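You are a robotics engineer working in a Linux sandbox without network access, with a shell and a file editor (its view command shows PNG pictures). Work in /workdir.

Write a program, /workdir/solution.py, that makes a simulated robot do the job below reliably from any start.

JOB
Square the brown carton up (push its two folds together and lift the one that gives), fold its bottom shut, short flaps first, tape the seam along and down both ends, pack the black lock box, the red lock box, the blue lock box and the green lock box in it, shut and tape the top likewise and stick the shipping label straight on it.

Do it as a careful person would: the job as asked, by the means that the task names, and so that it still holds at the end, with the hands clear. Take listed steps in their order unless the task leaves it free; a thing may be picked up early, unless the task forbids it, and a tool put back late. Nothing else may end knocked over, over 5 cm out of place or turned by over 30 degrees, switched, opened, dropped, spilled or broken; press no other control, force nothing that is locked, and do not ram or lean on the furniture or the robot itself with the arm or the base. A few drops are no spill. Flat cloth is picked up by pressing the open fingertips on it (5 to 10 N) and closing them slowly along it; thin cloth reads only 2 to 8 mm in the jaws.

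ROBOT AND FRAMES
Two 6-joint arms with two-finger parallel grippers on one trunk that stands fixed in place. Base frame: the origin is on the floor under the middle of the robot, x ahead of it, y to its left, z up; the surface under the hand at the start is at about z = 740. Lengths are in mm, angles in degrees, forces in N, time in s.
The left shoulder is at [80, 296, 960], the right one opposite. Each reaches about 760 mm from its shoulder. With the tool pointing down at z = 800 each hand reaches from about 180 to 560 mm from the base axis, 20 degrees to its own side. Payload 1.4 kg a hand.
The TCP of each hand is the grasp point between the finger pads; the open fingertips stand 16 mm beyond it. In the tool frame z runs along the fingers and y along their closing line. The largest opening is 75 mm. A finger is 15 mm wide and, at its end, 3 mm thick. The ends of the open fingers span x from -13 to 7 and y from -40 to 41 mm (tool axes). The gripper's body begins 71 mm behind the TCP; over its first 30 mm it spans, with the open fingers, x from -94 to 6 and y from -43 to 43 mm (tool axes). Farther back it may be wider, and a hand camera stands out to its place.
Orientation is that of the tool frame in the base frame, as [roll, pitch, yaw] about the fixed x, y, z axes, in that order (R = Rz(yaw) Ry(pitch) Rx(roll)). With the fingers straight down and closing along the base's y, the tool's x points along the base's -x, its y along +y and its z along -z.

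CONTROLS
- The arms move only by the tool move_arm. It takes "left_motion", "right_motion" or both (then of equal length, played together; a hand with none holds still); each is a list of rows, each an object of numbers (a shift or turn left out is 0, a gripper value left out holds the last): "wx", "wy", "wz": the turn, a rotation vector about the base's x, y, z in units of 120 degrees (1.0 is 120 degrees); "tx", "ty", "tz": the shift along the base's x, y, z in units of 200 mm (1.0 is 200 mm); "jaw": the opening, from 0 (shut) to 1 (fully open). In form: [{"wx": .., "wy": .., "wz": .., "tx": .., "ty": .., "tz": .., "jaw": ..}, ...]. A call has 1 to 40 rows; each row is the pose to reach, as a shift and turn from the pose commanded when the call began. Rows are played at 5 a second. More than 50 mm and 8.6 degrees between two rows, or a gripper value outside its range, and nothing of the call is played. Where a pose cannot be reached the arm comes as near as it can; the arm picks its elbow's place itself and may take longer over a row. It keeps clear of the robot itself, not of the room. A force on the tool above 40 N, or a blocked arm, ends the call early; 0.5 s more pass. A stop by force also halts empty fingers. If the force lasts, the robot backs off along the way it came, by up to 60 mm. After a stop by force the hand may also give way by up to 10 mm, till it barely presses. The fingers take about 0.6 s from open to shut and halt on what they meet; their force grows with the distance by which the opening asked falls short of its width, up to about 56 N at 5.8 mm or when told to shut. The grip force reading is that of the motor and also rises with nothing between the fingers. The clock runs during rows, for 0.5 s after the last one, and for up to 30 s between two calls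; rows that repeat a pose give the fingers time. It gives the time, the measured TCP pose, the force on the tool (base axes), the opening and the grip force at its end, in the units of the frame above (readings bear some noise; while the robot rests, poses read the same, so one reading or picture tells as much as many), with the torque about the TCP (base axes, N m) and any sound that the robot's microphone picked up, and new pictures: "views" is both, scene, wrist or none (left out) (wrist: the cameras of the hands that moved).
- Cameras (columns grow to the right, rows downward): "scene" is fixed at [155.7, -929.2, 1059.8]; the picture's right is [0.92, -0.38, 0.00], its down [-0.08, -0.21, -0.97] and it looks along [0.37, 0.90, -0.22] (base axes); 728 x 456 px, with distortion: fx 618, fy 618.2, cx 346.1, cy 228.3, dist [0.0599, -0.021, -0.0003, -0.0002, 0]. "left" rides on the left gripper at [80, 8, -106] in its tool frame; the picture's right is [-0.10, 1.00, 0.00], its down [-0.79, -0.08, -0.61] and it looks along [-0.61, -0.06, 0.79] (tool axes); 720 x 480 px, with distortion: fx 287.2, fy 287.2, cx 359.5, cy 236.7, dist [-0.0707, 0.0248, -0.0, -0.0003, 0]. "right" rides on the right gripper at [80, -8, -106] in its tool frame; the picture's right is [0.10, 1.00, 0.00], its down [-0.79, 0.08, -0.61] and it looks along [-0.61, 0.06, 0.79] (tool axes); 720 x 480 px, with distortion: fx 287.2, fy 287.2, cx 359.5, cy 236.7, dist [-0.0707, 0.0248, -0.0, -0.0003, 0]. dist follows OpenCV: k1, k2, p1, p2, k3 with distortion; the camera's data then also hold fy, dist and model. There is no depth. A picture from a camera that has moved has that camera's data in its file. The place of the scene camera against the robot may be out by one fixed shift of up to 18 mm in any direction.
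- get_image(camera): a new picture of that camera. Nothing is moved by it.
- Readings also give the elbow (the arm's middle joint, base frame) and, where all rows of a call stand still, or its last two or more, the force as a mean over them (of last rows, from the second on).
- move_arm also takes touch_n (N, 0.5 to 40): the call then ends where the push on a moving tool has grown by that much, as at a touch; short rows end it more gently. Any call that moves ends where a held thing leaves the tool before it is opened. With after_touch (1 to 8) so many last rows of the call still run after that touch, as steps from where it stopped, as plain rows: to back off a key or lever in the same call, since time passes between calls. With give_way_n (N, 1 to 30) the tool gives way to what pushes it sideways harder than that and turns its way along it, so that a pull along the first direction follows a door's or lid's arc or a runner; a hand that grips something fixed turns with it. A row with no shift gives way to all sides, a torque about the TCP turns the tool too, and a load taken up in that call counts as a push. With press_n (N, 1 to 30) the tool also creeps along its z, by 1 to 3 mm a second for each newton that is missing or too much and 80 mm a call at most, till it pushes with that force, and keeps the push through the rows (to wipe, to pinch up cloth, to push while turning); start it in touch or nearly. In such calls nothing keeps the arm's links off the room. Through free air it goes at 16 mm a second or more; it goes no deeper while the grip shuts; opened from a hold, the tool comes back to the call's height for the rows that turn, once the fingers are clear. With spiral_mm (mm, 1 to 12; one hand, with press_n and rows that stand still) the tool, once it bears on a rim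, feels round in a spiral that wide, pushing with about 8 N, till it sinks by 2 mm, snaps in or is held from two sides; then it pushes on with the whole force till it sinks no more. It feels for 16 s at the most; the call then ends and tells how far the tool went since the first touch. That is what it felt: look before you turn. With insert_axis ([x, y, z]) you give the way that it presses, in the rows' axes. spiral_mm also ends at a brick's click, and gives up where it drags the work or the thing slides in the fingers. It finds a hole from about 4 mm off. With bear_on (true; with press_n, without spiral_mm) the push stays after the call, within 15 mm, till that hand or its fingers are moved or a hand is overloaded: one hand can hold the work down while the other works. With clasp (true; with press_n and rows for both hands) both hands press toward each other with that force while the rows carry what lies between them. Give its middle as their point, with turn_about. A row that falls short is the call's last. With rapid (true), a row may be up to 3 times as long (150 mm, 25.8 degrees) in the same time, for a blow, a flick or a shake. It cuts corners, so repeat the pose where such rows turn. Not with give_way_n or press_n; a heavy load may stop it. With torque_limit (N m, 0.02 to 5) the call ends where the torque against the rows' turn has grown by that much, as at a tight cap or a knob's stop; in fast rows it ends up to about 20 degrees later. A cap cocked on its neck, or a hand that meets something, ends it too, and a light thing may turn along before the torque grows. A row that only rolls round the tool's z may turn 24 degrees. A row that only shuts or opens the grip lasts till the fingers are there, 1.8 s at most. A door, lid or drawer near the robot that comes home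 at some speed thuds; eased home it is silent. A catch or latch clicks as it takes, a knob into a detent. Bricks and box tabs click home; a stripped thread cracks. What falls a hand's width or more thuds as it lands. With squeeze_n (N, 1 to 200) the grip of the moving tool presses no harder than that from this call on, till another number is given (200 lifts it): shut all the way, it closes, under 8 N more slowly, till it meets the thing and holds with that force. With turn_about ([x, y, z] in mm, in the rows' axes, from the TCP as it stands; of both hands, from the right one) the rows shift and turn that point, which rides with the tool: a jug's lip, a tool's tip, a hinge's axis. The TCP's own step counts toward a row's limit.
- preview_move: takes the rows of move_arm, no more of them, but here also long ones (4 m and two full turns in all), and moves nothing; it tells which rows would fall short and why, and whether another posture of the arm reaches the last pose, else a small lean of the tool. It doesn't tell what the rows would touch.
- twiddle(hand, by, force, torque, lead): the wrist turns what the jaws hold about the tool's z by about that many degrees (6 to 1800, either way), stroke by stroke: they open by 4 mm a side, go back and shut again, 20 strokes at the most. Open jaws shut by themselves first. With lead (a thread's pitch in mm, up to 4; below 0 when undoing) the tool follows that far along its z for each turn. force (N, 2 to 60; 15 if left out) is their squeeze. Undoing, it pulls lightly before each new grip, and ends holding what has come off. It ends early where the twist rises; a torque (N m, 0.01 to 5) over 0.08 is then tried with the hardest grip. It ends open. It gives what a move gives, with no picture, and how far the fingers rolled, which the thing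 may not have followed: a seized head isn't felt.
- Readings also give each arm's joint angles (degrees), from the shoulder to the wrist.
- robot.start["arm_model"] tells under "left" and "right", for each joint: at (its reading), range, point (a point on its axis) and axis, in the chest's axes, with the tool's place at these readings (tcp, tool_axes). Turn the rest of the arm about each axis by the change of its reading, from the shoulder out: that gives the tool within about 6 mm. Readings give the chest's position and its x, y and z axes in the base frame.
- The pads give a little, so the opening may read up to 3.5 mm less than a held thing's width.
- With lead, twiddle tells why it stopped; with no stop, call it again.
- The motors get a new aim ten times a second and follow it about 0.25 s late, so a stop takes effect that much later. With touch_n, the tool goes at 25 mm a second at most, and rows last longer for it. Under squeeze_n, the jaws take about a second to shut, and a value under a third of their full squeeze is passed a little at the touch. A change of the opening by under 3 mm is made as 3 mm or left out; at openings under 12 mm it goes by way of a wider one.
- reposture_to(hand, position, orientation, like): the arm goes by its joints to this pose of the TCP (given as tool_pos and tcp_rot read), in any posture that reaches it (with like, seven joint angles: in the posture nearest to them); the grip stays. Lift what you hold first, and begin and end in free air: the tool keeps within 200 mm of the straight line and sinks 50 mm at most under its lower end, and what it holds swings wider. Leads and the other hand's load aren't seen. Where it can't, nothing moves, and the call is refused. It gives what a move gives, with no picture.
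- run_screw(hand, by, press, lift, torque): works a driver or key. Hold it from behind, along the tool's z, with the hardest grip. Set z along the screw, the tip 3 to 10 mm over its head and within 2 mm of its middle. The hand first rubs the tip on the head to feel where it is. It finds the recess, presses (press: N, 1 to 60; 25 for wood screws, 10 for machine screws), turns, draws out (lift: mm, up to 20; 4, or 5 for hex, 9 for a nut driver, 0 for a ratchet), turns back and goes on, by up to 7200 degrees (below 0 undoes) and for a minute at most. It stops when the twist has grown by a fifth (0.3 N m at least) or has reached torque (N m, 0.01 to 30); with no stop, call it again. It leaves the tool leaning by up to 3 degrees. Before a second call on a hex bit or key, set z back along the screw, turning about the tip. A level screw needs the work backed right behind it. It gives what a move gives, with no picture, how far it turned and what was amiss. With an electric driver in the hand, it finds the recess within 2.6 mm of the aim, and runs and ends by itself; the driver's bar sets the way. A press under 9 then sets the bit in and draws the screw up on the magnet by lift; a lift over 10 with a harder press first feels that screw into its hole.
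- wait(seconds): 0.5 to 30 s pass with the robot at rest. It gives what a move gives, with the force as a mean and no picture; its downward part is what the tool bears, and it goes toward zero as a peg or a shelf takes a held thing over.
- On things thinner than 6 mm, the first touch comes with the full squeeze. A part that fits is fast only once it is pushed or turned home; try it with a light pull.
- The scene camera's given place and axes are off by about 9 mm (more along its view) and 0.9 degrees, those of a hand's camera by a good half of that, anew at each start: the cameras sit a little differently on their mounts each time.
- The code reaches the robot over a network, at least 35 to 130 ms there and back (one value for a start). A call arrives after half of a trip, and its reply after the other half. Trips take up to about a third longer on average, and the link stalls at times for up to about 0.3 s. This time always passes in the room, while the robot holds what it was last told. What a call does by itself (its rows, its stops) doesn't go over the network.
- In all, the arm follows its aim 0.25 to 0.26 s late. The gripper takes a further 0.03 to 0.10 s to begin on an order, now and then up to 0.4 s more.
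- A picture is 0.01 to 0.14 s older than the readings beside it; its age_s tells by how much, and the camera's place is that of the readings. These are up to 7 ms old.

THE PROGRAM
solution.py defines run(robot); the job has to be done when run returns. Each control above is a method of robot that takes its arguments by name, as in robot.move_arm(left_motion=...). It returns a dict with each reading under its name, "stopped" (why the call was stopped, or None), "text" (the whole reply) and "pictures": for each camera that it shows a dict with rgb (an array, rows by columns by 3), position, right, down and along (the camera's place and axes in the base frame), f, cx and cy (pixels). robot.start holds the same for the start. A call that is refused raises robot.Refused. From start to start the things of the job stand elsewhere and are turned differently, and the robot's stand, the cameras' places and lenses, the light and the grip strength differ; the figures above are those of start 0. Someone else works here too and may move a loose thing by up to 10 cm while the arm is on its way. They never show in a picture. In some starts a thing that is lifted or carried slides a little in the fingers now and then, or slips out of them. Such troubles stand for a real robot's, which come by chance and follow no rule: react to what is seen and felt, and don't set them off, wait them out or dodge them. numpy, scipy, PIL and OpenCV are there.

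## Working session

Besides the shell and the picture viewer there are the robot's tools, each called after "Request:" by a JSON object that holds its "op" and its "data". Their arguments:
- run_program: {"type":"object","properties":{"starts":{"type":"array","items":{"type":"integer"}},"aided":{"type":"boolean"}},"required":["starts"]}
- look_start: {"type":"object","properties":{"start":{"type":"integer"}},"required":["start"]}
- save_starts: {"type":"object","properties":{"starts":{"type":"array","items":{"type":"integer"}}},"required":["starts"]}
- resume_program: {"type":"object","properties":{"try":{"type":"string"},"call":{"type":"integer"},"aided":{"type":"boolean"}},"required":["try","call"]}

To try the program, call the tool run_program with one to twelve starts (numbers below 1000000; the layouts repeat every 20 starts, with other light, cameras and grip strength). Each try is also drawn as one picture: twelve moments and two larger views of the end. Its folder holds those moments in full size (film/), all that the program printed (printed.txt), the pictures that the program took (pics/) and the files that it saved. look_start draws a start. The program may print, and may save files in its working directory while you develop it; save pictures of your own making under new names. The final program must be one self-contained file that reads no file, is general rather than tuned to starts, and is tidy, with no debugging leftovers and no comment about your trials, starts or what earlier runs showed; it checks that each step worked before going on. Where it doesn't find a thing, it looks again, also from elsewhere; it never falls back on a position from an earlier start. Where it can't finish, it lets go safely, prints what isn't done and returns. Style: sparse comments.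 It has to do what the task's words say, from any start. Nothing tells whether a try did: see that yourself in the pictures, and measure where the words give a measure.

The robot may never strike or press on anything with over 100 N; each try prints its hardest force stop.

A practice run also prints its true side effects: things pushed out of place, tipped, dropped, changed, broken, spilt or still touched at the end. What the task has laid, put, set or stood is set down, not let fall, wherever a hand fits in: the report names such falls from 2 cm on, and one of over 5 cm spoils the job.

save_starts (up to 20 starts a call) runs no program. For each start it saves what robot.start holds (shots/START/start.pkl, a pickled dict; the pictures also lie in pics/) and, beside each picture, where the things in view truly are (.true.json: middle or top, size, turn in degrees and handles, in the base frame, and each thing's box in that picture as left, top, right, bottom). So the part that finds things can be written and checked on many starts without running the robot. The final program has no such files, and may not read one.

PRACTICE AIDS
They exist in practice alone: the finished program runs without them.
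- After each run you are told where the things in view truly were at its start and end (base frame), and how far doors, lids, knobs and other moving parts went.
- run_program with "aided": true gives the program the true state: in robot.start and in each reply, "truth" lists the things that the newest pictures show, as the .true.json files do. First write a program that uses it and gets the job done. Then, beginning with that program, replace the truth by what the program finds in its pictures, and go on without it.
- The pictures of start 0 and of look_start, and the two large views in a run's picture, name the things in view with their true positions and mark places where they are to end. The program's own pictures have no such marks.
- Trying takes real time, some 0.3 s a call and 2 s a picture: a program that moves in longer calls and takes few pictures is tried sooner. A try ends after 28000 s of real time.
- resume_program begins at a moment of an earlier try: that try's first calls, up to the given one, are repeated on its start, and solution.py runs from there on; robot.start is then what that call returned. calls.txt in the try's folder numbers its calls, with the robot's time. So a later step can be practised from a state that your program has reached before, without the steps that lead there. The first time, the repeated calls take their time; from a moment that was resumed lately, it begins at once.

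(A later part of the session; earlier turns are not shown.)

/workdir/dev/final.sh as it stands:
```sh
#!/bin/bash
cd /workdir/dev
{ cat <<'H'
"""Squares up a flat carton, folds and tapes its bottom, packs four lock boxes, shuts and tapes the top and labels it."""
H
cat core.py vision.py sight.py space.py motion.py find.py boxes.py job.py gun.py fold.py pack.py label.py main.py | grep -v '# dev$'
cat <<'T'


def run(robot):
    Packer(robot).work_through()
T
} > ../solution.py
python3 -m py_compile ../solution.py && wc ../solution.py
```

Request:
{"op": "run_program", "data": {"starts": [420,421,422,423,424,431,432,433,434,439,427,429], "aided": true}}

```text
start 420: the program ran to its end; ended at 1065 s after 484 calls; force stops 0; side effects: none; picture: runs/102_start420/film.png
truly, at the start (base frame, mm): brown carton middle [415.0, -91.0, 742.0], turned -110.0 degrees; black lock box middle [336.0, 121.0, 758.0], turned -149.0 degrees; brown carton inside top [378.0, -78.0, 818.0], turned -110.0 degrees; red lock box middle [314.0, 288.0, 758.0], turned 158.0 degrees; blue lock box middle [522.0, 112.0, 758.0], turned 165.0 degrees; green lock box middle [478.0, 234.0, 758.0], turned -9.0 degrees; shipping label middle [679.0, 115.0, 815.0], turned -83.0 degrees; brown carton left bottom flap middle [352.0, -31.0, 748.0], turned to 0.0 degrees (shut 90.0, open 0.0); brown carton front bottom flap middle [336.0, -63.0, 742.0], turned to 0.0 degrees (shut 90.0, open 0.0); brown carton back bottom flap middle [286.0, -204.0, 751.0], turned to 0.0 degrees (shut 90.0, open 0.0); brown carton left wall middle [427.0, -58.0, 748.0], turned to 2.0 degrees (shut 90.0, open 0.0); brown carton right bottom flap middle [278.0, -239.0, 744.0], turned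 to -0.0 degrees (shut 90.0, open 0.0); brown carton back wall middle [365.0, -232.0, 751.0], turned to 178.0 degrees (shut 90.0, open 0.0); brown carton right wall middle [353.0, -266.0, 744.0], turned to 2.0 degrees (shut 90.0, open 0.0); brown carton left top flap middle [502.0, -85.0, 748.0], turned to 0.0 degrees (shut 90.0, open 0.0); brown carton front top flap middle [494.0, -120.0, 742.0], turned to 0.0 degrees (shut 90.0, open 0.0)
truly, at the end (base frame, mm): brown carton middle [474.0, -98.0, 787.0], turned -53.0 degrees; shipping label middle [392.0, -173.0, 835.0], turned -142.0 degrees; brown carton back top flap middle [382.0, -168.0, 833.0], turned to 90.2 degrees (shut 90.0, open 0.0); brown carton back wall middle [352.0, -191.0, 787.0], turned to 90.2 degrees (shut 90.0, open 0.0); brown carton right top flap middle [457.0, -203.0, 829.0], turned to 89.9 degrees (shut 90.0, open 0.0); brown carton left top flap middle [368.0, -86.0, 829.0], turned to 89.9 degrees (shut 90.0, open 0.0); brown carton back bottom flap middle [382.0, -168.0, 742.0], turned to 90.0 degrees (shut 90.0, open 0.0); brown carton right wall middle [480.0, -234.0, 787.0], turned to 89.8 degrees (shut 90.0, open 0.0); brown carton front top flap middle [444.0, -121.0, 833.0], turned to 90.2 degrees (shut 90.0, open 0.0); blue tape gun middle [454.0, -417.0, 769.0], turned 14.0 degrees; brown carton left wall middle [345.0, -56.0, 787.0], turned to 89.8 degrees (shut 90.0, open 0.0)
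truly, parts that move: brown carton left bottom flap turns from 90 (shut) to 0 (open) degrees: 0 at the start, 0 to 124.5 on the way, 89.7 at the end; brown carton front bottom flap turns from 90 (shut) to 0 (open) degrees: 0 at the start, -3.3 to 90.3 on the way, 90 at the end; brown carton back bottom flap turns from 90 (shut) to 0 (open) degrees: 0 at the start, -11.7 to 90.3 on the way, 90 at the end; brown carton left wall turns from 90 (shut) to 0 (open) degrees: 2 at the start, 2 to 91.7 on the way, 89.8 at the end; brown carton right bottom flap turns from 90 (shut) to 0 (open) degrees: -0 at the start, -0 to 122.2 on the way, 89.7 at the end; brown carton back wall turns from 90 (shut) to 0 (open) degrees: 178 at the start, 45 to 178 on the way, 90.2 at the end; brown carton right wall turns from 90 (shut) to 0 (open) degrees: 2 at the start, 2 to 135 on the way, 89.8 at the end; brown carton left top flap turns from 90 (shut) to 0 (open) degrees: 0 at the start, 0 to 118.3 on the way, 89.9 at the end

start 421: the program ran to its end; ended at 1138 s after 517 calls; force stops 0; side effects: none; picture: runs/102_start421/film.png
truly, at the start (base frame, mm): brown carton middle [470.0, -23.0, 742.0], turned -82.0 degrees; black lock box middle [268.0, 166.0, 758.0], turned -104.0 degrees; brown carton inside top [430.0, -29.0, 818.0], turned -82.0 degrees; red lock box middle [314.0, 290.0, 758.0], turned 99.0 degrees; blue lock box middle [472.0, 174.0, 758.0], turned 136.0 degrees; green lock box middle [455.0, 325.0, 758.0], turned 154.0 degrees; shipping label middle [630.0, 228.0, 815.0], turned -102.0 degrees; brown carton left bottom flap middle [385.0, 0.0, 748.0], turned to 0.0 degrees (shut 90.0, open 0.0); brown carton front bottom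 flap middle [387.0, -35.0, 742.0], turned to 0.0 degrees (shut 90.0, open 0.0); brown carton back bottom flap middle [409.0, -183.0, 751.0], turned to 0.0 degrees (shut 90.0, open 0.0); brown carton left wall middle [465.0, 12.0, 748.0], turned to 2.0 degrees (shut 90.0, open 0.0); brown carton right bottom flap middle [418.0, -218.0, 744.0], turned to -0.0 degrees (shut 90.0, open 0.0); brown carton back wall middle [492.0, -171.0, 751.0], turned to 178.0 degrees (shut 90.0, open 0.0); brown carton left top flap middle [544.0, 23.0, 748.0], turned to 0.0 degrees (shut 90.0, open 0.0); brown carton front top flap middle [553.0, -11.0, 742.0], turned to 0.0 degrees (shut 90.0, open 0.0); brown carton back top flap middle [574.0, -159.0, 751.0], turned to 0.0 degrees (shut 90.0, open 0.0)
truly, at the end (base frame, mm): brown carton middle [463.0, -54.0, 787.0], turned -51.0 degrees; shipping label middle [382.0, -129.0, 835.0], turned -141.0 degrees; blue tape gun middle [387.0, -358.0, 769.0], turned 6.0 degrees; brown carton back top flap middle [374.0, -127.0, 833.0], turned to 90.2 degrees (shut 90.0, open 0.0); brown carton back wall middle [345.0, -151.0, 787.0], turned to 90.6 degrees (shut 90.0, open 0.0); brown carton right top flap middle [450.0, -160.0, 829.0], turned to 89.9 degrees (shut 90.0, open 0.0); brown carton right wall middle [474.0, -190.0, 787.0], turned to 89.4 degrees (shut 90.0, open 0.0); brown carton back bottom flap middle [374.0, -127.0, 742.0], turned to 90.0 degrees (shut 90.0, open 0.0); brown carton left top flap middle [358.0, -45.0, 829.0], turned to 89.9 degrees (shut 90.0, open 0.0); brown carton front top flap middle [434.0, -78.0, 833.0], turned to 90.2 degrees (shut 90.0, open 0.0); brown carton left wall middle [334.0, -16.0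, 787.0], turned to 89.4 degrees (shut 90.0, open 0.0)
truly, parts that move: brown carton left bottom flap turns from 90 (shut) to 0 (open) degrees: 0 at the start, 0 to 119.1 on the way, 89.7 at the end; brown carton front bottom flap turns from 90 (shut) to 0 (open) degrees: 0 at the start, -5.1 to 90.3 on the way, 90 at the end; brown carton back bottom flap turns from 90 (shut) to 0 (open) degrees: 0 at the start, -14 to 90.3 on the way, 90 at the end; brown carton left wall turns from 90 (shut) to 0 (open) degrees: 2 at the start, 2 to 90.5 on the way, 89.4 at the end; brown carton right bottom flap turns from 90 (shut) to 0 (open) degrees: -0 at the start, -0 to 118.7 on the way, 89.7 at the end; brown carton back wall turns from 90 (shut) to 0 (open) degrees: 178 at the start, 45.8 to 178 on the way, 90.6 at the end; brown carton left top flap turns from 90 (shut) to 0 (open) degrees: 0 at the start, 0 to 119.9 on the way, 89.9 at the end; brown carton front top flap turns from 90 (shut) to 0 (open) degrees: 0 at the start, -14.1 to 90.3 on the way, 90.2 at the end

start 422: the program ran to its end; ended at 1214 s after 502 calls; force stops 0; side effects: none; picture: runs/102_start422/film.png
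truly, at the start (base frame, mm): brown carton middle [384.0, -91.0, 742.0], turned -90.0 degrees; black lock box middle [368.0, 74.0, 758.0], turned 164.0 degrees; brown carton inside top [344.0, -91.0, 818.0], turned -90.0 degrees; red lock box middle [311.0, 221.0, 758.0], turned -41.0 degrees; blue lock box middle [620.0, -31.0, 758.0], turned -16.0 degrees; green lock box middle [453.0, 223.0, 758.0], turned 52.0 degrees; shipping label middle [625.0, 130.0, 815.0], turned -90.0 degrees; brown carton left bottom flap middle [304.0, -56.0, 748.0], turned to 0.0 degrees (shut 90.0, open 0.0); brown carton front bottom flap middle [300.0, -91.0, 742.0], turned to 0.0 degrees (shut 90.0, open 0.0); brown carton left wall middle [384.0, -56.0, 748.0], turned to 2.0 degrees (shut 90.0, open 0.0); brown carton left top flap middle [464.0, -56.0, 748.0], turned to 0.0 degrees (shut 90.0, open 0.0); brown carton back bottom flap middle [300.0, -241.0, 751.0], turned to 0.0 degrees (shut 90.0, open 0.0); brown carton front top flap middle [468.0, -91.0, 742.0], turned to 0.0 degrees (shut 90.0, open 0.0); brown carton back wall middle [384.0, -241.0, 751.0], turned to 178.0 degrees (shut 90.0, open 0.0); brown carton right bottom flap middle [304.0, -276.0, 744.0], turned to -0.0 degrees (shut 90.0, open 0.0); brown carton right wall middle [383.0, -276.0, 744.0], turned to 2.0 degrees (shut 90.0, open 0.0)
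truly, at the end (base frame, mm): brown carton middle [480.0, -93.0, 787.0], turned -50.0 degrees; shipping label middle [404.0, -166.0, 835.0], turned -140.0 degrees; brown carton back top flap middle [392.0, -167.0, 833.0], turned to 90.2 degrees (shut 90.0, open 0.0); brown carton back wall middle [363.0, -192.0, 787.0], turned to 90.3 degrees (shut 90.0, open 0.0); brown carton right top flap middle [469.0, -199.0, 829.0], turned to 89.9 degrees (shut 90.0, open 0.0); brown carton left top flap middle [374.0, -86.0, 829.0], turned to 89.9 degrees (shut 90.0, open 0.0); brown carton back bottom flap middle [392.0, -167.0, 742.0], turned to 90.0 degrees (shut 90.0, open 0.0); brown carton front top flap middle [451.0, -117.0, 833.0], turned to 90.2 degrees (shut 90.0, open 0.0); brown carton right wall middle [493.0, -228.0, 787.0], turned to 89.7 degrees (shut 90.0, open 0.0); brown carton left wall middle [350.0, -57.0, 787.0], turned to 89.7 degrees (shut 90.0, open 0.0); blue tape gun middle [514.0, -490.0, 769.0], turned 5.0 degrees
truly, parts that move: brown carton left bottom flap turns from 90 (shut) to 0 (open) degrees: 0 at the start, 0 to 119.9 on the way, 89.7 at the end; brown carton front bottom flap turns from 90 (shut) to 0 (open) degrees: 0 at the start, -3.2 to 90.3 on the way, 90 at the end; brown carton left wall turns from 90 (shut) to 0 (open) degrees: 2 at the start, 2 to 134.3 on the way, 89.7 at the end; brown carton left top flap turns from 90 (shut) to 0 (open) degrees: 0 at the start, 0 to 120.1 on the way, 89.9 at the end; brown carton back bottom flap turns from 90 (shut) to 0 (open) degrees: 0 at the start, -15.2 to 90.3 on the way, 90 at the end; brown carton front top flap turns from 90 (shut) to 0 (open) degrees: 0 at the start, -15.6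 to 90.3 on the way, 90.2 at the end; brown carton back wall turns from 90 (shut) to 0 (open) degrees: 178 at the start, 45.7 to 178 on the way, 90.3 at the end; brown carton right bottom flap turns from 90 (shut) to 0 (open) degrees: -0 at the start, -0 to 123.6 on the way, 89.7 at the end

start 423: the program ran to its end; ended at 1043 s after 466 calls; force stops 0; side effects: none; picture: runs/102_start423/film.png
truly, at the start (base frame, mm): brown carton middle [449.0, -12.0, 742.0], turned -90.0 degrees; black lock box middle [455.0, 172.0, 758.0], turned 76.0 degrees; brown carton inside top [410.0, -12.0, 818.0], turned -90.0 degrees; red lock box middle [367.0, 295.0, 758.0], turned 22.0 degrees; blue lock box middle [587.0, 175.0, 758.0], turned -74.0 degrees; green lock box middle [517.0, 300.0, 758.0], turned -6.0 degrees; shipping label middle [691.0, 159.0, 815.0], turned -93.0 degrees; brown carton front bottom flap middle [366.0, -11.0, 742.0], turned to 0.0 degrees (shut 90.0, open 0.0); brown carton left bottom flap middle [370.0, 24.0, 748.0], turned to 0.0 degrees (shut 90.0, open 0.0); brown carton back bottom flap middle [365.0, -161.0, 751.0], turned to 0.0 degrees (shut 90.0, open 0.0); brown carton right bottom flap middle [368.0, -196.0, 744.0], turned to -0.0 degrees (shut 90.0, open 0.0); brown carton left wall middle [450.0, 23.0, 748.0], turned to 2.0 degrees (shut 90.0, open 0.0); brown carton back wall middle [449.0, -162.0, 751.0], turned to 178.0 degrees (shut 90.0, open 0.0); brown carton right wall middle [448.0, -197.0, 744.0], turned to 2.0 degrees (shut 90.0, open 0.0); brown carton left top flap middle [530.0, 23.0, 748.0], turned to 0.0 degrees (shut 90.0, open 0.0); brown carton front top flap middle [533.0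, -12.0, 742.0], turned to 0.0 degrees (shut 90.0, open 0.0)
truly, at the end (base frame, mm): brown carton middle [488.0, -95.0, 787.0], turned -51.0 degrees; shipping label middle [410.0, -173.0, 835.0], turned -140.0 degrees; brown carton back top flap middle [399.0, -168.0, 833.0], turned to 90.3 degrees (shut 90.0, open 0.0); brown carton back wall middle [370.0, -192.0, 787.0], turned to 90.3 degrees (shut 90.0, open 0.0); brown carton right top flap middle [476.0, -201.0, 829.0], turned to 89.9 degrees (shut 90.0, open 0.0); brown carton left top flap middle [383.0, -86.0, 829.0], turned to 89.9 degrees (shut 90.0, open 0.0); brown carton back bottom flap middle [399.0, -168.0, 742.0], turned to 90.0 degrees (shut 90.0, open 0.0); brown carton front top flap middle [459.0, -119.0, 833.0], turned to 90.2 degrees (shut 90.0, open 0.0); brown carton right wall middle [500.0, -230.0, 787.0], turned to 89.7 degrees (shut 90.0, open 0.0); brown carton left wall middle [358.0, -57.0, 787.0], turned to 89.7 degrees (shut 90.0, open 0.0); blue tape gun middle [495.0, -388.0, 769.0], turned 2.0 degrees
truly, parts that move: brown carton front bottom flap turns from 90 (shut) to 0 (open) degrees: 0 at the start, -9.8 to 90.3 on the way, 90 at the end; brown carton left bottom flap turns from 90 (shut) to 0 (open) degrees: 0 at the start, 0 to 122.2 on the way, 89.7 at the end; brown carton back bottom flap turns from 90 (shut) to 0 (open) degrees: 0 at the start, -13.7 to 90.3 on the way, 90 at the end; brown carton right bottom flap turns from 90 (shut) to 0 (open) degrees: -0 at the start, -0 to 118.6 on the way, 89.7 at the end; brown carton left wall turns from 90 (shut) to 0 (open) degrees: 2 at the start, 2 to 91.8 on the way, 89.7 at the end; brown carton back wall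 turns from 90 (shut) to 0 (open) degrees: 178 at the start, 45 to 178 on the way, 90.3 at the end; brown carton right wall turns from 90 (shut) to 0 (open) degrees: 2 at the start, 2 to 135 on the way, 89.7 at the end; brown carton left top flap turns from 90 (shut) to 0 (open) degrees: 0 at the start, 0 to 120.2 on the way, 89.9 at the end

start 424: the program ran to its end; ended at 1128 s after 475 calls; force stops 0; side effects: none; picture: runs/102_start424/film.png
truly, at the start (base frame, mm): brown carton middle [309.0, -85.0, 742.0], turned -95.0 degrees; black lock box middle [288.0, 162.0, 758.0], turned 129.0 degrees; brown carton inside top [269.0, -81.0, 818.0], turned -95.0 degrees; red lock box middle [255.0, 291.0, 758.0], turned -107.0 degrees; blue lock box middle [433.0, 168.0, 758.0], turned 39.0 degrees; green lock box middle [371.0, 320.0, 758.0], turned -83.0 degrees; shipping label middle [622.0, 162.0, 815.0], turned -58.0 degrees; brown carton left bottom flap middle [232.0, -42.0, 748.0], turned to 0.0 degrees (shut 90.0, open 0.0); brown carton left wall middle [312.0, -50.0, 748.0], turned to 2.0 degrees (shut 90.0, open 0.0); brown carton front bottom flap middle [225.0, -77.0, 742.0], turned to 0.0 degrees (shut 90.0, open 0.0); brown carton left top flap middle [391.0, -57.0, 748.0], turned to 0.0 degrees (shut 90.0, open 0.0); brown carton front top flap middle [392.0, -93.0, 742.0], turned to 0.0 degrees (shut 90.0, open 0.0); brown carton back bottom flap middle [211.0, -226.0, 751.0], turned to 0.0 degrees (shut 90.0, open 0.0); brown carton back wall middle [294.0, -234.0, 751.0], turned to 178.0 degrees (shut 90.0, open 0.0); brown carton back top flap middle [378.0, -242.0, 751.0], turned to 0.0 degrees (shut 90.0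, open 0.0); brown carton right bottom flap middle [212.0, -262.0, 744.0], turned to -0.0 degrees (shut 90.0, open 0.0)
truly, at the end (base frame, mm): brown carton middle [462.0, -96.0, 787.0], turned -51.0 degrees; shipping label middle [384.0, -170.0, 835.0], turned -141.0 degrees; brown carton back top flap middle [373.0, -170.0, 833.0], turned to 90.2 degrees (shut 90.0, open 0.0); brown carton back wall middle [344.0, -194.0, 787.0], turned to 90.4 degrees (shut 90.0, open 0.0); brown carton right top flap middle [449.0, -203.0, 829.0], turned to 89.9 degrees (shut 90.0, open 0.0); blue tape gun middle [396.0, -435.0, 769.0], turned 10.0 degrees; brown carton left top flap middle [356.0, -88.0, 829.0], turned to 89.9 degrees (shut 90.0, open 0.0); brown carton back bottom flap middle [373.0, -170.0, 742.0], turned to 90.0 degrees (shut 90.0, open 0.0); brown carton right wall middle [473.0, -232.0, 787.0], turned to 89.6 degrees (shut 90.0, open 0.0); brown carton front top flap middle [432.0, -121.0, 833.0], turned to 90.2 degrees (shut 90.0, open 0.0); brown carton left wall middle [332.0, -59.0, 787.0], turned to 89.6 degrees (shut 90.0, open 0.0)
truly, parts that move: brown carton left bottom flap turns from 90 (shut) to 0 (open) degrees: 0 at the start, 0 to 120.4 on the way, 89.7 at the end; brown carton left wall turns from 90 (shut) to 0 (open) degrees: 2 at the start, 2 to 134.2 on the way, 89.6 at the end; brown carton front bottom flap turns from 90 (shut) to 0 (open) degrees: 0 at the start, -0.1 to 90.3 on the way, 90 at the end; brown carton left top flap turns from 90 (shut) to 0 (open) degrees: 0 at the start, 0 to 119.9 on the way, 89.9 at the end; brown carton front top flap turns from 90 (shut) to 0 (open) degrees: 0 at the start, -14.3 to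 90.3 on the way, 90.2 at the end; brown carton back bottom flap turns from 90 (shut) to 0 (open) degrees: 0 at the start, -14.2 to 90.3 on the way, 90 at the end; brown carton back wall turns from 90 (shut) to 0 (open) degrees: 178 at the start, 45.8 to 178 on the way, 90.4 at the end; brown carton back top flap turns from 90 (shut) to 0 (open) degrees: 0 at the start, -1.3 to 90.3 on the way, 90.2 at the end

start 431: the program ran to its end; ended at 1336 s after 575 calls; force stops 0; side effects: none; picture: runs/102_start431/film.png
truly, at the start (base frame, mm): brown carton middle [377.0, -212.0, 742.0], turned -144.0 degrees; black lock box middle [431.0, 20.0, 758.0], turned 5.0 degrees; brown carton inside top [354.0, -181.0, 818.0], turned -144.0 degrees; red lock box middle [532.0, 108.0, 758.0], turned -102.0 degrees; blue lock box middle [521.0, -86.0, 758.0], turned -52.0 degrees; green lock box middle [702.0, 43.0, 758.0], turned 33.0 degrees; shipping label middle [709.0, -85.0, 815.0], turned -144.0 degrees; brown carton back wall middle [256.0, -301.0, 751.0], turned to 178.0 degrees (shut 90.0, open 0.0); brown carton left wall middle [405.0, -192.0, 748.0], turned to 2.0 degrees (shut 90.0, open 0.0); brown carton front bottom flap middle [327.0, -145.0, 742.0], turned to 0.0 degrees (shut 90.0, open 0.0); brown carton back bottom flap middle [207.0, -234.0, 751.0], turned to 0.0 degrees (shut 90.0, open 0.0); brown carton left bottom flap middle [358.0, -127.0, 748.0], turned to 0.0 degrees (shut 90.0, open 0.0); brown carton front top flap middle [427.0, -280.0, 742.0], turned to 0.0 degrees (shut 90.0, open 0.0); brown carton back top flap middle [306.0, -369.0, 751.0], turned to 0.0 degrees (shut 90.0, open 0.0); brown carton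 left top flap middle [453.0, -256.0, 748.0], turned to 0.0 degrees (shut 90.0, open 0.0); brown carton right bottom flap middle [181.0, -257.0, 744.0], turned to -0.0 degrees (shut 90.0, open 0.0)
truly, at the end (base frame, mm): brown carton middle [470.0, -79.0, 787.0], turned -51.0 degrees; shipping label middle [390.0, -151.0, 835.0], turned -141.0 degrees; brown carton back top flap middle [380.0, -151.0, 833.0], turned to 90.2 degrees (shut 90.0, open 0.0); brown carton back wall middle [350.0, -175.0, 787.0], turned to 90.3 degrees (shut 90.0, open 0.0); brown carton right top flap middle [456.0, -185.0, 829.0], turned to 89.9 degrees (shut 90.0, open 0.0); blue tape gun middle [132.0, -544.0, 769.0], turned -13.0 degrees; brown carton left top flap middle [365.0, -69.0, 829.0], turned to 89.9 degrees (shut 90.0, open 0.0); brown carton right wall middle [480.0, -215.0, 787.0], turned to 89.7 degrees (shut 90.0, open 0.0); brown carton back bottom flap middle [380.0, -151.0, 742.0], turned to 90.0 degrees (shut 90.0, open 0.0); brown carton front top flap middle [440.0, -103.0, 833.0], turned to 90.2 degrees (shut 90.0, open 0.0); carton leaflet middle [544.0, -434.0, 873.0], turned -153.0 degrees; brown carton left wall middle [341.0, -40.0, 787.0], turned to 89.7 degrees (shut 90.0, open 0.0)
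truly, parts that move: brown carton back wall turns from 90 (shut) to 0 (open) degrees: 178 at the start, 45 to 178 on the way, 90.3 at the end; brown carton left wall turns from 90 (shut) to 0 (open) degrees: 2 at the start, 2 to 135 on the way, 89.7 at the end; brown carton front bottom flap turns from 90 (shut) to 0 (open) degrees: 0 at the start, -0.1 to 90.3 on the way, 90 at the end; brown carton back bottom flap turns from 90 (shut) to 0 (open) degrees: 0 at the start, -11.9 to 90.3 on the way, 90 at the end; brown carton left bottom flap turns from 90 (shut) to 0 (open) degrees: 0 at the start, 0 to 120.3 on the way, 89.7 at the end; brown carton front top flap turns from 90 (shut) to 0 (open) degrees: 0 at the start, -15.8 to 90.3 on the way, 90.2 at the end; brown carton back top flap turns from 90 (shut) to 0 (open) degrees: 0 at the start, -0.9 to 90.3 on the way, 90.2 at the end; brown carton left top flap turns from 90 (shut) to 0 (open) degrees: 0 at the start, 0 to 119.1 on the way, 89.9 at the end

start 432: the program ran to its end; ended at 1099 s after 490 calls; force stops 0; side effects: none; picture: runs/102_start432/film.png
truly, at the start (base frame, mm): brown carton middle [413.0, -37.0, 742.0], turned -66.0 degrees; black lock box middle [361.0, 239.0, 758.0], turned 33.0 degrees; brown carton inside top [377.0, -53.0, 818.0], turned -66.0 degrees; red lock box middle [391.0, 420.0, 758.0], turned 7.0 degrees; blue lock box middle [494.0, 169.0, 758.0], turned 152.0 degrees; green lock box middle [568.0, 338.0, 758.0], turned -69.0 degrees; shipping label middle [673.0, 209.0, 815.0], turned -86.0 degrees; brown carton left bottom flap middle [326.0, -37.0, 748.0], turned to 0.0 degrees (shut 90.0, open 0.0); brown carton front bottom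 flap middle [336.0, -70.0, 742.0], turned to 0.0 degrees (shut 90.0, open 0.0); brown carton left wall middle [399.0, -5.0, 748.0], turned to 2.0 degrees (shut 90.0, open 0.0); brown carton left top flap middle [472.0, 27.0, 748.0], turned to 0.0 degrees (shut 90.0, open 0.0); brown carton front top flap middle [490.0, -3.0, 742.0], turned to 0.0 degrees (shut 90.0, open 0.0); brown carton back bottom flap middle [396.0, -208.0, 751.0], turned to 0.0 degrees (shut 90.0, open 0.0); brown carton back wall middle [473.0, -174.0, 751.0], turned to 178.0 degrees (shut 90.0, open 0.0); brown carton right bottom flap middle [414.0, -238.0, 744.0], turned to -0.0 degrees (shut 90.0, open 0.0); brown carton back top flap middle [550.0, -141.0, 751.0], turned to 0.0 degrees (shut 90.0, open 0.0)
truly, at the end (base frame, mm): brown carton middle [473.0, -91.0, 787.0], turned -49.0 degrees; shipping label middle [397.0, -169.0, 835.0], turned -139.0 degrees; brown carton back top flap middle [387.0, -169.0, 833.0], turned to 90.2 degrees (shut 90.0, open 0.0); brown carton back wall middle [358.0, -194.0, 787.0], turned to 91.0 degrees (shut 90.0, open 0.0); brown carton right top flap middle [463.0, -198.0, 829.0], turned to 89.9 degrees (shut 90.0, open 0.0); brown carton left top flap middle [368.0, -86.0, 829.0], turned to 89.9 degrees (shut 90.0, open 0.0); brown carton back bottom flap middle [387.0, -169.0, 742.0], turned to 90.0 degrees (shut 90.0, open 0.0); brown carton front top flap middle [444.0, -116.0, 833.0], turned to 90.2 degrees (shut 90.0, open 0.0); brown carton right wall middle [489.0, -227.0, 787.0], turned to 89.0 degrees (shut 90.0, open 0.0); brown carton left wall middle [342.0, -58.0, 787.0], turned to 89.0 degrees (shut 90.0, open 0.0); blue tape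 gun middle [488.0, -413.0, 769.0], turned -9.0 degrees
truly, parts that move: brown carton left bottom flap turns from 90 (shut) to 0 (open) degrees: 0 at the start, 0 to 121.5 on the way, 89.7 at the end; brown carton front bottom flap turns from 90 (shut) to 0 (open) degrees: 0 at the start, 0 to 90.3 on the way, 90 at the end; brown carton left wall turns from 90 (shut) to 0 (open) degrees: 2 at the start, 2 to 91.9 on the way, 89 at the end; brown carton left top flap turns from 90 (shut) to 0 (open) degrees: 0 at the start, 0 to 121 on the way, 89.9 at the end; brown carton front top flap turns from 90 (shut) to 0 (open) degrees: 0 at the start, -16.1 to 90.3 on the way, 90.2 at the end; brown carton back bottom flap turns from 90 (shut) to 0 (open) degrees: 0 at the start, -15.2 to 90.3 on the way, 90 at the end; brown carton back wall turns from 90 (shut) to 0 (open) degrees: 178 at the start, 45 to 178 on the way, 91 at the end; brown carton right bottom flap turns from 90 (shut) to 0 (open) degrees: -0 at the start, -0 to 119.5 on the way, 89.7 at the end

start 433: the program ran to its end; ended at 1068 s after 480 calls; force stops 0; side effects: none; picture: runs/102_start433/film.png
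truly, at the start (base frame, mm): brown carton middle [470.0, -135.0, 742.0], turned -104.0 degrees; black lock box middle [527.0, 198.0, 758.0], turned -124.0 degrees; brown carton inside top [432.0, -125.0, 818.0], turned -104.0 degrees; red lock box middle [322.0, 85.0, 758.0], turned 173.0 degrees; blue lock box middle [528.0, 54.0, 758.0], turned 11.0 degrees; green lock box middle [340.0, 259.0, 758.0], turned -106.0 degrees; shipping label middle [650.0, 90.0, 815.0], turned -87.0 degrees; brown carton left bottom flap middle [401.0, -82.0, 748.0], turned to 0.0 degrees (shut 90.0, open 0.0); brown carton front bottom flap middle [389.0, -115.0, 742.0], turned to 0.0 degrees (shut 90.0, open 0.0); brown carton left wall middle [479.0, -101.0, 748.0], turned to 2.0 degrees (shut 90.0, open 0.0); brown carton back bottom flap middle [353.0, -260.0, 751.0], turned to 0.0 degrees (shut 90.0, open 0.0); brown carton right bottom flap middle [349.0, -295.0, 744.0], turned to -0.0 degrees (shut 90.0, open 0.0); brown carton back wall middle [435.0, -280.0, 751.0], turned to 178.0 degrees (shut 90.0, open 0.0); brown carton left top flap middle [556.0, -120.0, 748.0], turned to 0.0 degrees (shut 90.0, open 0.0); brown carton front top flap middle [552.0, -155.0, 742.0], turned to 0.0 degrees (shut 90.0, open 0.0); brown carton right wall middle [426.0, -315.0, 744.0], turned to 2.0 degrees (shut 90.0, open 0.0)
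truly, at the end (base frame, mm): brown carton middle [462.0, -49.0, 787.0], turned -48.0 degrees; shipping label middle [392.0, -131.0, 835.0], turned -138.0 degrees; brown carton back wall middle [348.0, -152.0, 787.0], turned to 90.2 degrees (shut 90.0, open 0.0); brown carton back top flap middle [376.0, -127.0, 833.0], turned to 90.2 degrees (shut 90.0, open 0.0); brown carton right top flap middle [454.0, -155.0, 829.0], turned to 89.9 degrees (shut 90.0, open 0.0); brown carton right wall middle [480.0, -184.0, 787.0], turned to 89.8 degrees (shut 90.0, open 0.0); brown carton left top flap middle [356.0, -46.0, 829.0], turned to 89.9 degrees (shut 90.0, open 0.0); brown carton back bottom flap middle [376.0, -127.0, 742.0], turned to 90.0 degrees (shut 90.0, open 0.0); blue tape gun middle [438.0, -498.0, 769.0], turned 12.0 degrees; brown carton front top flap middle [434.0, -75.0, 833.0], turned to 90.2 degrees (shut 90.0, open 0.0); brown carton left wall middle [330.0, -18.0, 787.0], turned to 89.8 degrees (shut 90.0, open 0.0)
truly, parts that move: brown carton left bottom flap turns from 90 (shut) to 0 (open) degrees: 0 at the start, 0 to 120.1 on the way, 89.7 at the end; brown carton front bottom flap turns from 90 (shut) to 0 (open) degrees: 0 at the start, -0.1 to 90.3 on the way, 90 at the end; brown carton left wall turns from 90 (shut) to 0 (open) degrees: 2 at the start, 2 to 91.6 on the way, 89.8 at the end; brown carton back bottom flap turns from 90 (shut) to 0 (open) degrees: 0 at the start, -13.9 to 90.3 on the way, 90 at the end; brown carton right bottom flap turns from 90 (shut) to 0 (open) degrees: -0 at the start, -0 to 120.9 on the way, 89.7 at the end; brown carton back wall turns from 90 (shut) to 0 (open) degrees: 178 at the start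, 45.2 to 178 on the way, 90.2 at the end; brown carton left top flap turns from 90 (shut) to 0 (open) degrees: 0 at the start, 0 to 116.6 on the way, 89.9 at the end; brown carton front top flap turns from 90 (shut) to 0 (open) degrees: 0 at the start, -13.9 to 90.3 on the way, 90.2 at the end

start 434: the program ran to its end; ended at 1140 s after 496 calls; force stops 0; side effects: none; picture: runs/102_start434/film.png
truly, at the start (base frame, mm): brown carton middle [326.0, -115.0, 742.0], turned -80.0 degrees; black lock box middle [311.0, 66.0, 758.0], turned 10.0 degrees; brown carton inside top [287.0, -121.0, 818.0], turned -80.0 degrees; red lock box middle [326.0, 274.0, 758.0], turned 41.0 degrees; blue lock box middle [462.0, 65.0, 758.0], turned -7.0 degrees; green lock box middle [477.0, 172.0, 758.0], turned -21.0 degrees; shipping label middle [651.0, 146.0, 815.0], turned -67.0 degrees; brown carton left wall middle [320.0, -80.0, 748.0], turned to 2.0 degrees (shut 90.0, open 0.0); brown carton left top flap middle [399.0, -66.0, 748.0], turned to 0.0 degrees (shut 90.0, open 0.0); brown carton left bottom flap middle [241.0, -94.0, 748.0], turned to 0.0 degrees (shut 90.0, open 0.0); brown carton front top flap middle [408.0, -100.0, 742.0], turned to 0.0 degrees (shut 90.0, open 0.0); brown carton front bottom flap middle [243.0, -129.0, 742.0], turned to 0.0 degrees (shut 90.0, open 0.0); brown carton back wall middle [351.0, -262.0, 751.0], turned to 178.0 degrees (shut 90.0, open 0.0); brown carton back top flap middle [434.0, -248.0, 751.0], turned to 0.0 degrees (shut 90.0, open 0.0); brown carton back bottom flap middle [269.0, -277.0, 751.0], turned to 0.0 degrees (shut 90.0, open 0.0); brown carton right wall middle [357.0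, -297.0, 744.0], turned to 2.0 degrees (shut 90.0, open 0.0)
truly, at the end (base frame, mm): brown carton middle [466.0, -94.0, 787.0], turned -51.0 degrees; shipping label middle [389.0, -170.0, 835.0], turned -141.0 degrees; brown carton back top flap middle [376.0, -167.0, 833.0], turned to 90.2 degrees (shut 90.0, open 0.0); brown carton back wall middle [347.0, -191.0, 787.0], turned to 90.0 degrees (shut 90.0, open 0.0); brown carton right top flap middle [453.0, -200.0, 829.0], turned to 89.9 degrees (shut 90.0, open 0.0); brown carton left top flap middle [360.0, -85.0, 829.0], turned to 89.9 degrees (shut 90.0, open 0.0); brown carton back bottom flap middle [376.0, -167.0, 742.0], turned to 90.0 degrees (shut 90.0, open 0.0); brown carton right wall middle [477.0, -229.0, 787.0], turned to 90.0 degrees (shut 90.0, open 0.0); brown carton front top flap middle [437.0, -118.0, 833.0], turned to 90.2 degrees (shut 90.0, open 0.0); brown carton left wall middle [336.0, -56.0, 787.0], turned to 90.0 degrees (shut 90.0, open 0.0); blue tape gun middle [463.0, -518.0, 769.0], turned 1.0 degrees
truly, parts that move: brown carton left wall turns from 90 (shut) to 0 (open) degrees: 2 at the start, 2 to 91.9 on the way, 90 at the end; brown carton left top flap turns from 90 (shut) to 0 (open) degrees: 0 at the start, 0 to 118.3 on the way, 89.9 at the end; brown carton left bottom flap turns from 90 (shut) to 0 (open) degrees: 0 at the start, 0 to 118.9 on the way, 89.7 at the end; brown carton front top flap turns from 90 (shut) to 0 (open) degrees: 0 at the start, -15.7 to 90.3 on the way, 90.2 at the end; brown carton front bottom flap turns from 90 (shut) to 0 (open) degrees: 0 at the start, 0 to 90.3 on the way, 90 at the end; brown carton back wall turns from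 90 (shut) to 0 (open) degrees: 178 at the start, 45 to 178 on the way, 90 at the end; brown carton back top flap turns from 90 (shut) to 0 (open) degrees: 0 at the start, -0.1 to 90.3 on the way, 90.2 at the end; brown carton back bottom flap turns from 90 (shut) to 0 (open) degrees: 0 at the start, -14.5 to 90.3 on the way, 90 at the end

start 439: the program ran to its end; ended at 1369 s after 596 calls; force stops 0; side effects: none; picture: runs/102_start439/film.png
truly, at the start (base frame, mm): brown carton middle [327.0, -166.0, 742.0], turned -119.0 degrees; black lock box middle [467.0, -10.0, 758.0], turned -30.0 degrees; brown carton inside top [292.0, -146.0, 818.0], turned -119.0 degrees; red lock box middle [578.0, 158.0, 758.0], turned -157.0 degrees; blue lock box middle [649.0, 34.0, 758.0], turned -91.0 degrees; green lock box middle [581.0, -233.0, 758.0], turned 19.0 degrees; shipping label middle [676.0, -105.0, 815.0], turned -145.0 degrees; brown carton left wall middle [344.0, -135.0, 748.0], turned to 2.0 degrees (shut 90.0, open 0.0); brown carton front top flap middle [400.0, -207.0, 742.0], turned to 0.0 degrees (shut 90.0, open 0.0); brown carton left top flap middle [414.0, -174.0, 748.0], turned to 0.0 degrees (shut 90.0, open 0.0); brown carton back wall middle [254.0, -297.0, 751.0], turned to 178.0 degrees (shut 90.0, open 0.0); brown carton back top flap middle [327.0, -337.0, 751.0], turned to 0.0 degrees (shut 90.0, open 0.0); brown carton front bottom flap middle [254.0, -125.0, 742.0], turned to 0.0 degrees (shut 90.0, open 0.0); brown carton left bottom flap middle [274.0, -96.0, 748.0], turned to 0.0 degrees (shut 90.0, open 0.0); brown carton back bottom flap middle [181.0, -256.0, 751.0], turned to 0.0 degrees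 (shut 90.0, open 0.0); carton leaflet middle [537.0, -563.0, 873.0], turned -145.0 degrees
truly, at the end (base frame, mm): brown carton middle [463.0, -124.0, 787.0], turned -51.0 degrees; shipping label middle [388.0, -201.0, 835.0], turned -141.0 degrees; brown carton back top flap middle [374.0, -198.0, 833.0], turned to 90.2 degrees (shut 90.0, open 0.0); brown carton back wall middle [345.0, -222.0, 787.0], turned to 90.6 degrees (shut 90.0, open 0.0); brown carton right top flap middle [450.0, -230.0, 829.0], turned to 89.9 degrees (shut 90.0, open 0.0); brown carton left top flap middle [358.0, -116.0, 829.0], turned to 89.9 degrees (shut 90.0, open 0.0); brown carton front top flap middle [433.0, -148.0, 833.0], turned to 90.2 degrees (shut 90.0, open 0.0); brown carton back bottom flap middle [374.0, -198.0, 742.0], turned to 90.0 degrees (shut 90.0, open 0.0); brown carton right wall middle [475.0, -260.0, 787.0], turned to 89.4 degrees (shut 90.0, open 0.0); blue tape gun middle [116.0, -533.0, 769.0], turned -35.0 degrees; brown carton left wall middle [333.0, -87.0, 787.0], turned to 89.4 degrees (shut 90.0, open 0.0); carton leaflet middle [537.0, -563.0, 873.0], turned -145.0 degrees
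truly, parts that move: brown carton left wall turns from 90 (shut) to 0 (open) degrees: 2 at the start, 2 to 135 on the way, 89.4 at the end; brown carton front top flap turns from 90 (shut) to 0 (open) degrees: 0 at the start, -15 to 90.3 on the way, 90.2 at the end; brown carton left top flap turns from 90 (shut) to 0 (open) degrees: 0 at the start, 0 to 118.2 on the way, 89.9 at the end; brown carton back wall turns from 90 (shut) to 0 (open) degrees: 178 at the start, 45 to 178 on the way, 90.6 at the end; brown carton back top flap turns from 90 (shut) to 0 (open) degrees: 0 at the start, -1.4 to 90.3 on the way, 90.2 at the end; brown carton front bottom flap turns from 90 (shut) to 0 (open) degrees: 0 at the start, -2.4 to 90.3 on the way, 90 at the end; brown carton left bottom flap turns from 90 (shut) to 0 (open) degrees: 0 at the start, 0 to 120.9 on the way, 89.7 at the end; brown carton back bottom flap turns from 90 (shut) to 0 (open) degrees: 0 at the start, -12.1 to 90.3 on the way, 90 at the end

start 427: the program ran to its end; ended at 1068 s after 480 calls; force stops 0; side effects: none; picture: runs/102_start427/film.png
truly, at the start (base frame, mm): brown carton middle [523.0, -95.0, 742.0], turned -87.0 degrees; black lock box middle [445.0, 103.0, 758.0], turned -2.0 degrees; brown carton inside top [483.0, -97.0, 818.0], turned -87.0 degrees; red lock box middle [380.0, 206.0, 758.0], turned 46.0 degrees; blue lock box middle [571.0, 100.0, 758.0], turned 88.0 degrees; green lock box middle [486.0, 235.0, 758.0], turned 84.0 degrees; shipping label middle [693.0, 87.0, 815.0], turned -74.0 degrees; brown carton left bottom flap middle [441.0, -64.0, 748.0], turned to 0.0 degrees (shut 90.0, open 0.0); brown carton front bottom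 flap middle [439.0, -100.0, 742.0], turned to 0.0 degrees (shut 90.0, open 0.0); brown carton back bottom flap middle [448.0, -249.0, 751.0], turned to 0.0 degrees (shut 90.0, open 0.0); brown carton left wall middle [520.0, -60.0, 748.0], turned to 2.0 degrees (shut 90.0, open 0.0); brown carton right bottom flap middle [454.0, -284.0, 744.0], turned to -0.0 degrees (shut 90.0, open 0.0); brown carton back wall middle [532.0, -244.0, 751.0], turned to 178.0 degrees (shut 90.0, open 0.0); brown carton left top flap middle [600.0, -55.0, 748.0], turned to 0.0 degrees (shut 90.0, open 0.0); brown carton right wall middle [534.0, -280.0, 744.0], turned to 2.0 degrees (shut 90.0, open 0.0); brown carton front top flap middle [606.0, -90.0, 742.0], turned to 0.0 degrees (shut 90.0, open 0.0)
truly, at the end (base frame, mm): brown carton middle [492.0, -95.0, 787.0], turned -50.0 degrees; shipping label middle [416.0, -173.0, 835.0], turned -140.0 degrees; brown carton back top flap middle [404.0, -170.0, 833.0], turned to 90.2 degrees (shut 90.0, open 0.0); brown carton back wall middle [375.0, -194.0, 787.0], turned to 90.3 degrees (shut 90.0, open 0.0); brown carton right top flap middle [481.0, -201.0, 829.0], turned to 89.9 degrees (shut 90.0, open 0.0); brown carton left top flap middle [386.0, -88.0, 829.0], turned to 89.9 degrees (shut 90.0, open 0.0); brown carton back bottom flap middle [404.0, -170.0, 742.0], turned to 90.0 degrees (shut 90.0, open 0.0); brown carton front top flap middle [463.0, -120.0, 833.0], turned to 90.2 degrees (shut 90.0, open 0.0); brown carton right wall middle [505.0, -230.0, 787.0], turned to 89.7 degrees (shut 90.0, open 0.0); brown carton left wall middle [362.0, -59.0, 787.0], turned to 89.7 degrees (shut 90.0, open 0.0); blue tape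 gun middle [486.0, -500.0, 769.0], turned 6.0 degrees
truly, parts that move: brown carton left bottom flap turns from 90 (shut) to 0 (open) degrees: 0 at the start, 0 to 118.7 on the way, 89.7 at the end; brown carton front bottom flap turns from 90 (shut) to 0 (open) degrees: 0 at the start, -2.4 to 90.3 on the way, 90 at the end; brown carton back bottom flap turns from 90 (shut) to 0 (open) degrees: 0 at the start, -13.5 to 90.3 on the way, 90 at the end; brown carton left wall turns from 90 (shut) to 0 (open) degrees: 2 at the start, 2 to 90.4 on the way, 89.7 at the end; brown carton right bottom flap turns from 90 (shut) to 0 (open) degrees: -0 at the start, -0.3 to 122.5 on the way, 89.7 at the end; brown carton back wall turns from 90 (shut) to 0 (open) degrees: 178 at the start, 45.8 to 178 on the way, 90.3 at the end; brown carton left top flap turns from 90 (shut) to 0 (open) degrees: 0 at the start, 0 to 120.6 on the way, 89.9 at the end; brown carton right wall turns from 90 (shut) to 0 (open) degrees: 2 at the start, 2 to 134.2 on the way, 89.7 at the end

start 429: the program ran to its end; ended at 1373 s after 590 calls; force stops 0; side effects: none; picture: runs/102_start429/film.png
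truly, at the start (base frame, mm): brown carton middle [350.0, -153.0, 742.0], turned -64.0 degrees; black lock box middle [356.0, 72.0, 758.0], turned -152.0 degrees; brown carton inside top [314.0, -170.0, 818.0], turned -64.0 degrees; red lock box middle [376.0, 255.0, 758.0], turned -93.0 degrees; blue lock box middle [488.0, 93.0, 758.0], turned 171.0 degrees; green lock box middle [542.0, 217.0, 758.0], turned 120.0 degrees; shipping label middle [675.0, 123.0, 815.0], turned -112.0 degrees; brown carton left bottom flap middle [263.0, -157.0, 748.0], turned to 0.0 degrees (shut 90.0, open 0.0); brown carton left wall middle [334.0, -121.0, 748.0], turned to 2.0 degrees (shut 90.0, open 0.0); brown carton front bottom flap middle [275.0, -190.0, 742.0], turned to 0.0 degrees (shut 90.0, open 0.0); brown carton left top flap middle [406.0, -86.0, 748.0], turned to 0.0 degrees (shut 90.0, open 0.0); brown carton front top flap middle [425.0, -116.0, 742.0], turned to 0.0 degrees (shut 90.0, open 0.0); brown carton back bottom flap middle [341.0, -324.0, 751.0], turned to 0.0 degrees (shut 90.0, open 0.0); brown carton back wall middle [416.0, -287.0, 751.0], turned to 178.0 degrees (shut 90.0, open 0.0); brown carton back top flap middle [491.0, -250.0, 751.0], turned to 0.0 degrees (shut 90.0, open 0.0); brown carton right bottom flap middle [360.0, -354.0, 744.0], turned to -0.0 degrees (shut 90.0, open 0.0)
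truly, at the end (base frame, mm): brown carton middle [480.0, -91.0, 787.0], turned -50.0 degrees; shipping label middle [402.0, -171.0, 835.0], turned -140.0 degrees; brown carton back top flap middle [392.0, -166.0, 833.0], turned to 90.2 degrees (shut 90.0, open 0.0); brown carton back wall middle [363.0, -191.0, 787.0], turned to 90.5 degrees (shut 90.0, open 0.0); brown carton right top flap middle [469.0, -197.0, 829.0], turned to 89.9 degrees (shut 90.0, open 0.0); brown carton left top flap middle [374.0, -85.0, 829.0], turned to 89.9 degrees (shut 90.0, open 0.0); brown carton back bottom flap middle [392.0, -166.0, 742.0], turned to 90.0 degrees (shut 90.0, open 0.0); brown carton front top flap middle [450.0, -116.0, 833.0], turned to 90.2 degrees (shut 90.0, open 0.0); brown carton right wall middle [493.0, -226.0, 787.0], turned to 89.5 degrees (shut 90.0, open 0.0); brown carton left wall middle [349.0, -56.0, 787.0], turned to 89.5 degrees (shut 90.0, open 0.0); blue tape gun middle [511.0, -456.0, 769.0], turned 16.0 degrees
truly, parts that move: brown carton left bottom flap turns from 90 (shut) to 0 (open) degrees: 0 at the start, 0 to 118.3 on the way, 89.7 at the end; brown carton left wall turns from 90 (shut) to 0 (open) degrees: 2 at the start, 2 to 135 on the way, 89.5 at the end; brown carton front bottom flap turns from 90 (shut) to 0 (open) degrees: 0 at the start, -8.7 to 90.3 on the way, 90 at the end; brown carton left top flap turns from 90 (shut) to 0 (open) degrees: 0 at the start, 0 to 118 on the way, 89.9 at the end; brown carton front top flap turns from 90 (shut) to 0 (open) degrees: 0 at the start, -15.8 to 90.3 on the way, 90.2 at the end; brown carton back bottom flap turns from 90 (shut) to 0 (open) degrees: 0 at the start, -15.2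 to 90.3 on the way, 90 at the end; brown carton back wall turns from 90 (shut) to 0 (open) degrees: 178 at the start, 45 to 178 on the way, 90.5 at the end; brown carton back top flap turns from 90 (shut) to 0 (open) degrees: 0 at the start, -1.2 to 90.3 on the way, 90.2 at the end
```

```bash
cd /workdir; for s in 420 421 422 423 424 431 432 433 434 439 427 429; do echo "== $s: $(grep -c '^pin' runs/102_start$s/out.txt) pins; $(grep -i 'trouble\|Not done\|DONE\|RECOVERY\|not straight' runs/102_start$s/out.txt | cut -c1-150 | tr '\n' ';')"; done; dev/final.sh; mkdir -p dev/bak102; cp dev/{core,vision,sight,space,motion,find,boxes,job,gun,fold,pack,label,main,rig}.py solution.py dev/bak102/
```

```text
== 420: 1 pins; DONE 484 1065.2;
== 421: 2 pins; DONE 517 1137.8;
== 422: 2 pins; DONE 502 1214.2;
== 423: 1 pins; DONE 466 1042.8;
== 424: 1 pins; DONE 475 1127.7;
== 431: 1 pins; Trouble with making room: stopped in row 6 (left hand): the held thing left the tool; the commanded pose is now the measured one;TROUBLE at 34;Trouble with packing the boxes: stopped in row 5 (left hand): the held thing left the tool; the commanded pose is now the measured one;TROUBLE at 241;Trouble with packing the boxes: an arm fell short of its aim;TROUBLE at 261;Trouble with packing the boxes: an arm fell short of its aim;TROUBLE at 289;Trouble with folding and taping the top: stopped in row 5 (right hand): the held thing left the tool; the commanded pose is now the measured one;TROUBLE at 421;DONE 575 1336.3;
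== 432: 2 pins; DONE 490 1098.7;
== 433: 2 pins; DONE 480 1067.8;
== 434: 1 pins; Trouble with packing the boxes: stopped in row 5 (left hand): the held thing left the tool; the commanded pose is now the measured one;TROUBLE at 274;DONE 496 1139.7;
== 439: 8 pins; Trouble with packing the boxes: stopped in row 5 (right hand): the held thing left the tool; the commanded pose is now the measured one;TROUBLE at 332;DONE 596 1369.0;
== 427: 3 pins; DONE 480 1068.0;
== 429: 4 pins; Trouble with packing the boxes: stopped in row 6 (right hand): the held thing left the tool; the commanded pose is now the measured one;TROUBLE at 271;Trouble with packing the boxes: stopped in row 11 (right hand): the held thing left the tool; the commanded pose is now the measured one;TROUBLE at 319;DONE 590 1372.6;
  2750  18793 145011 ../solution.py
```

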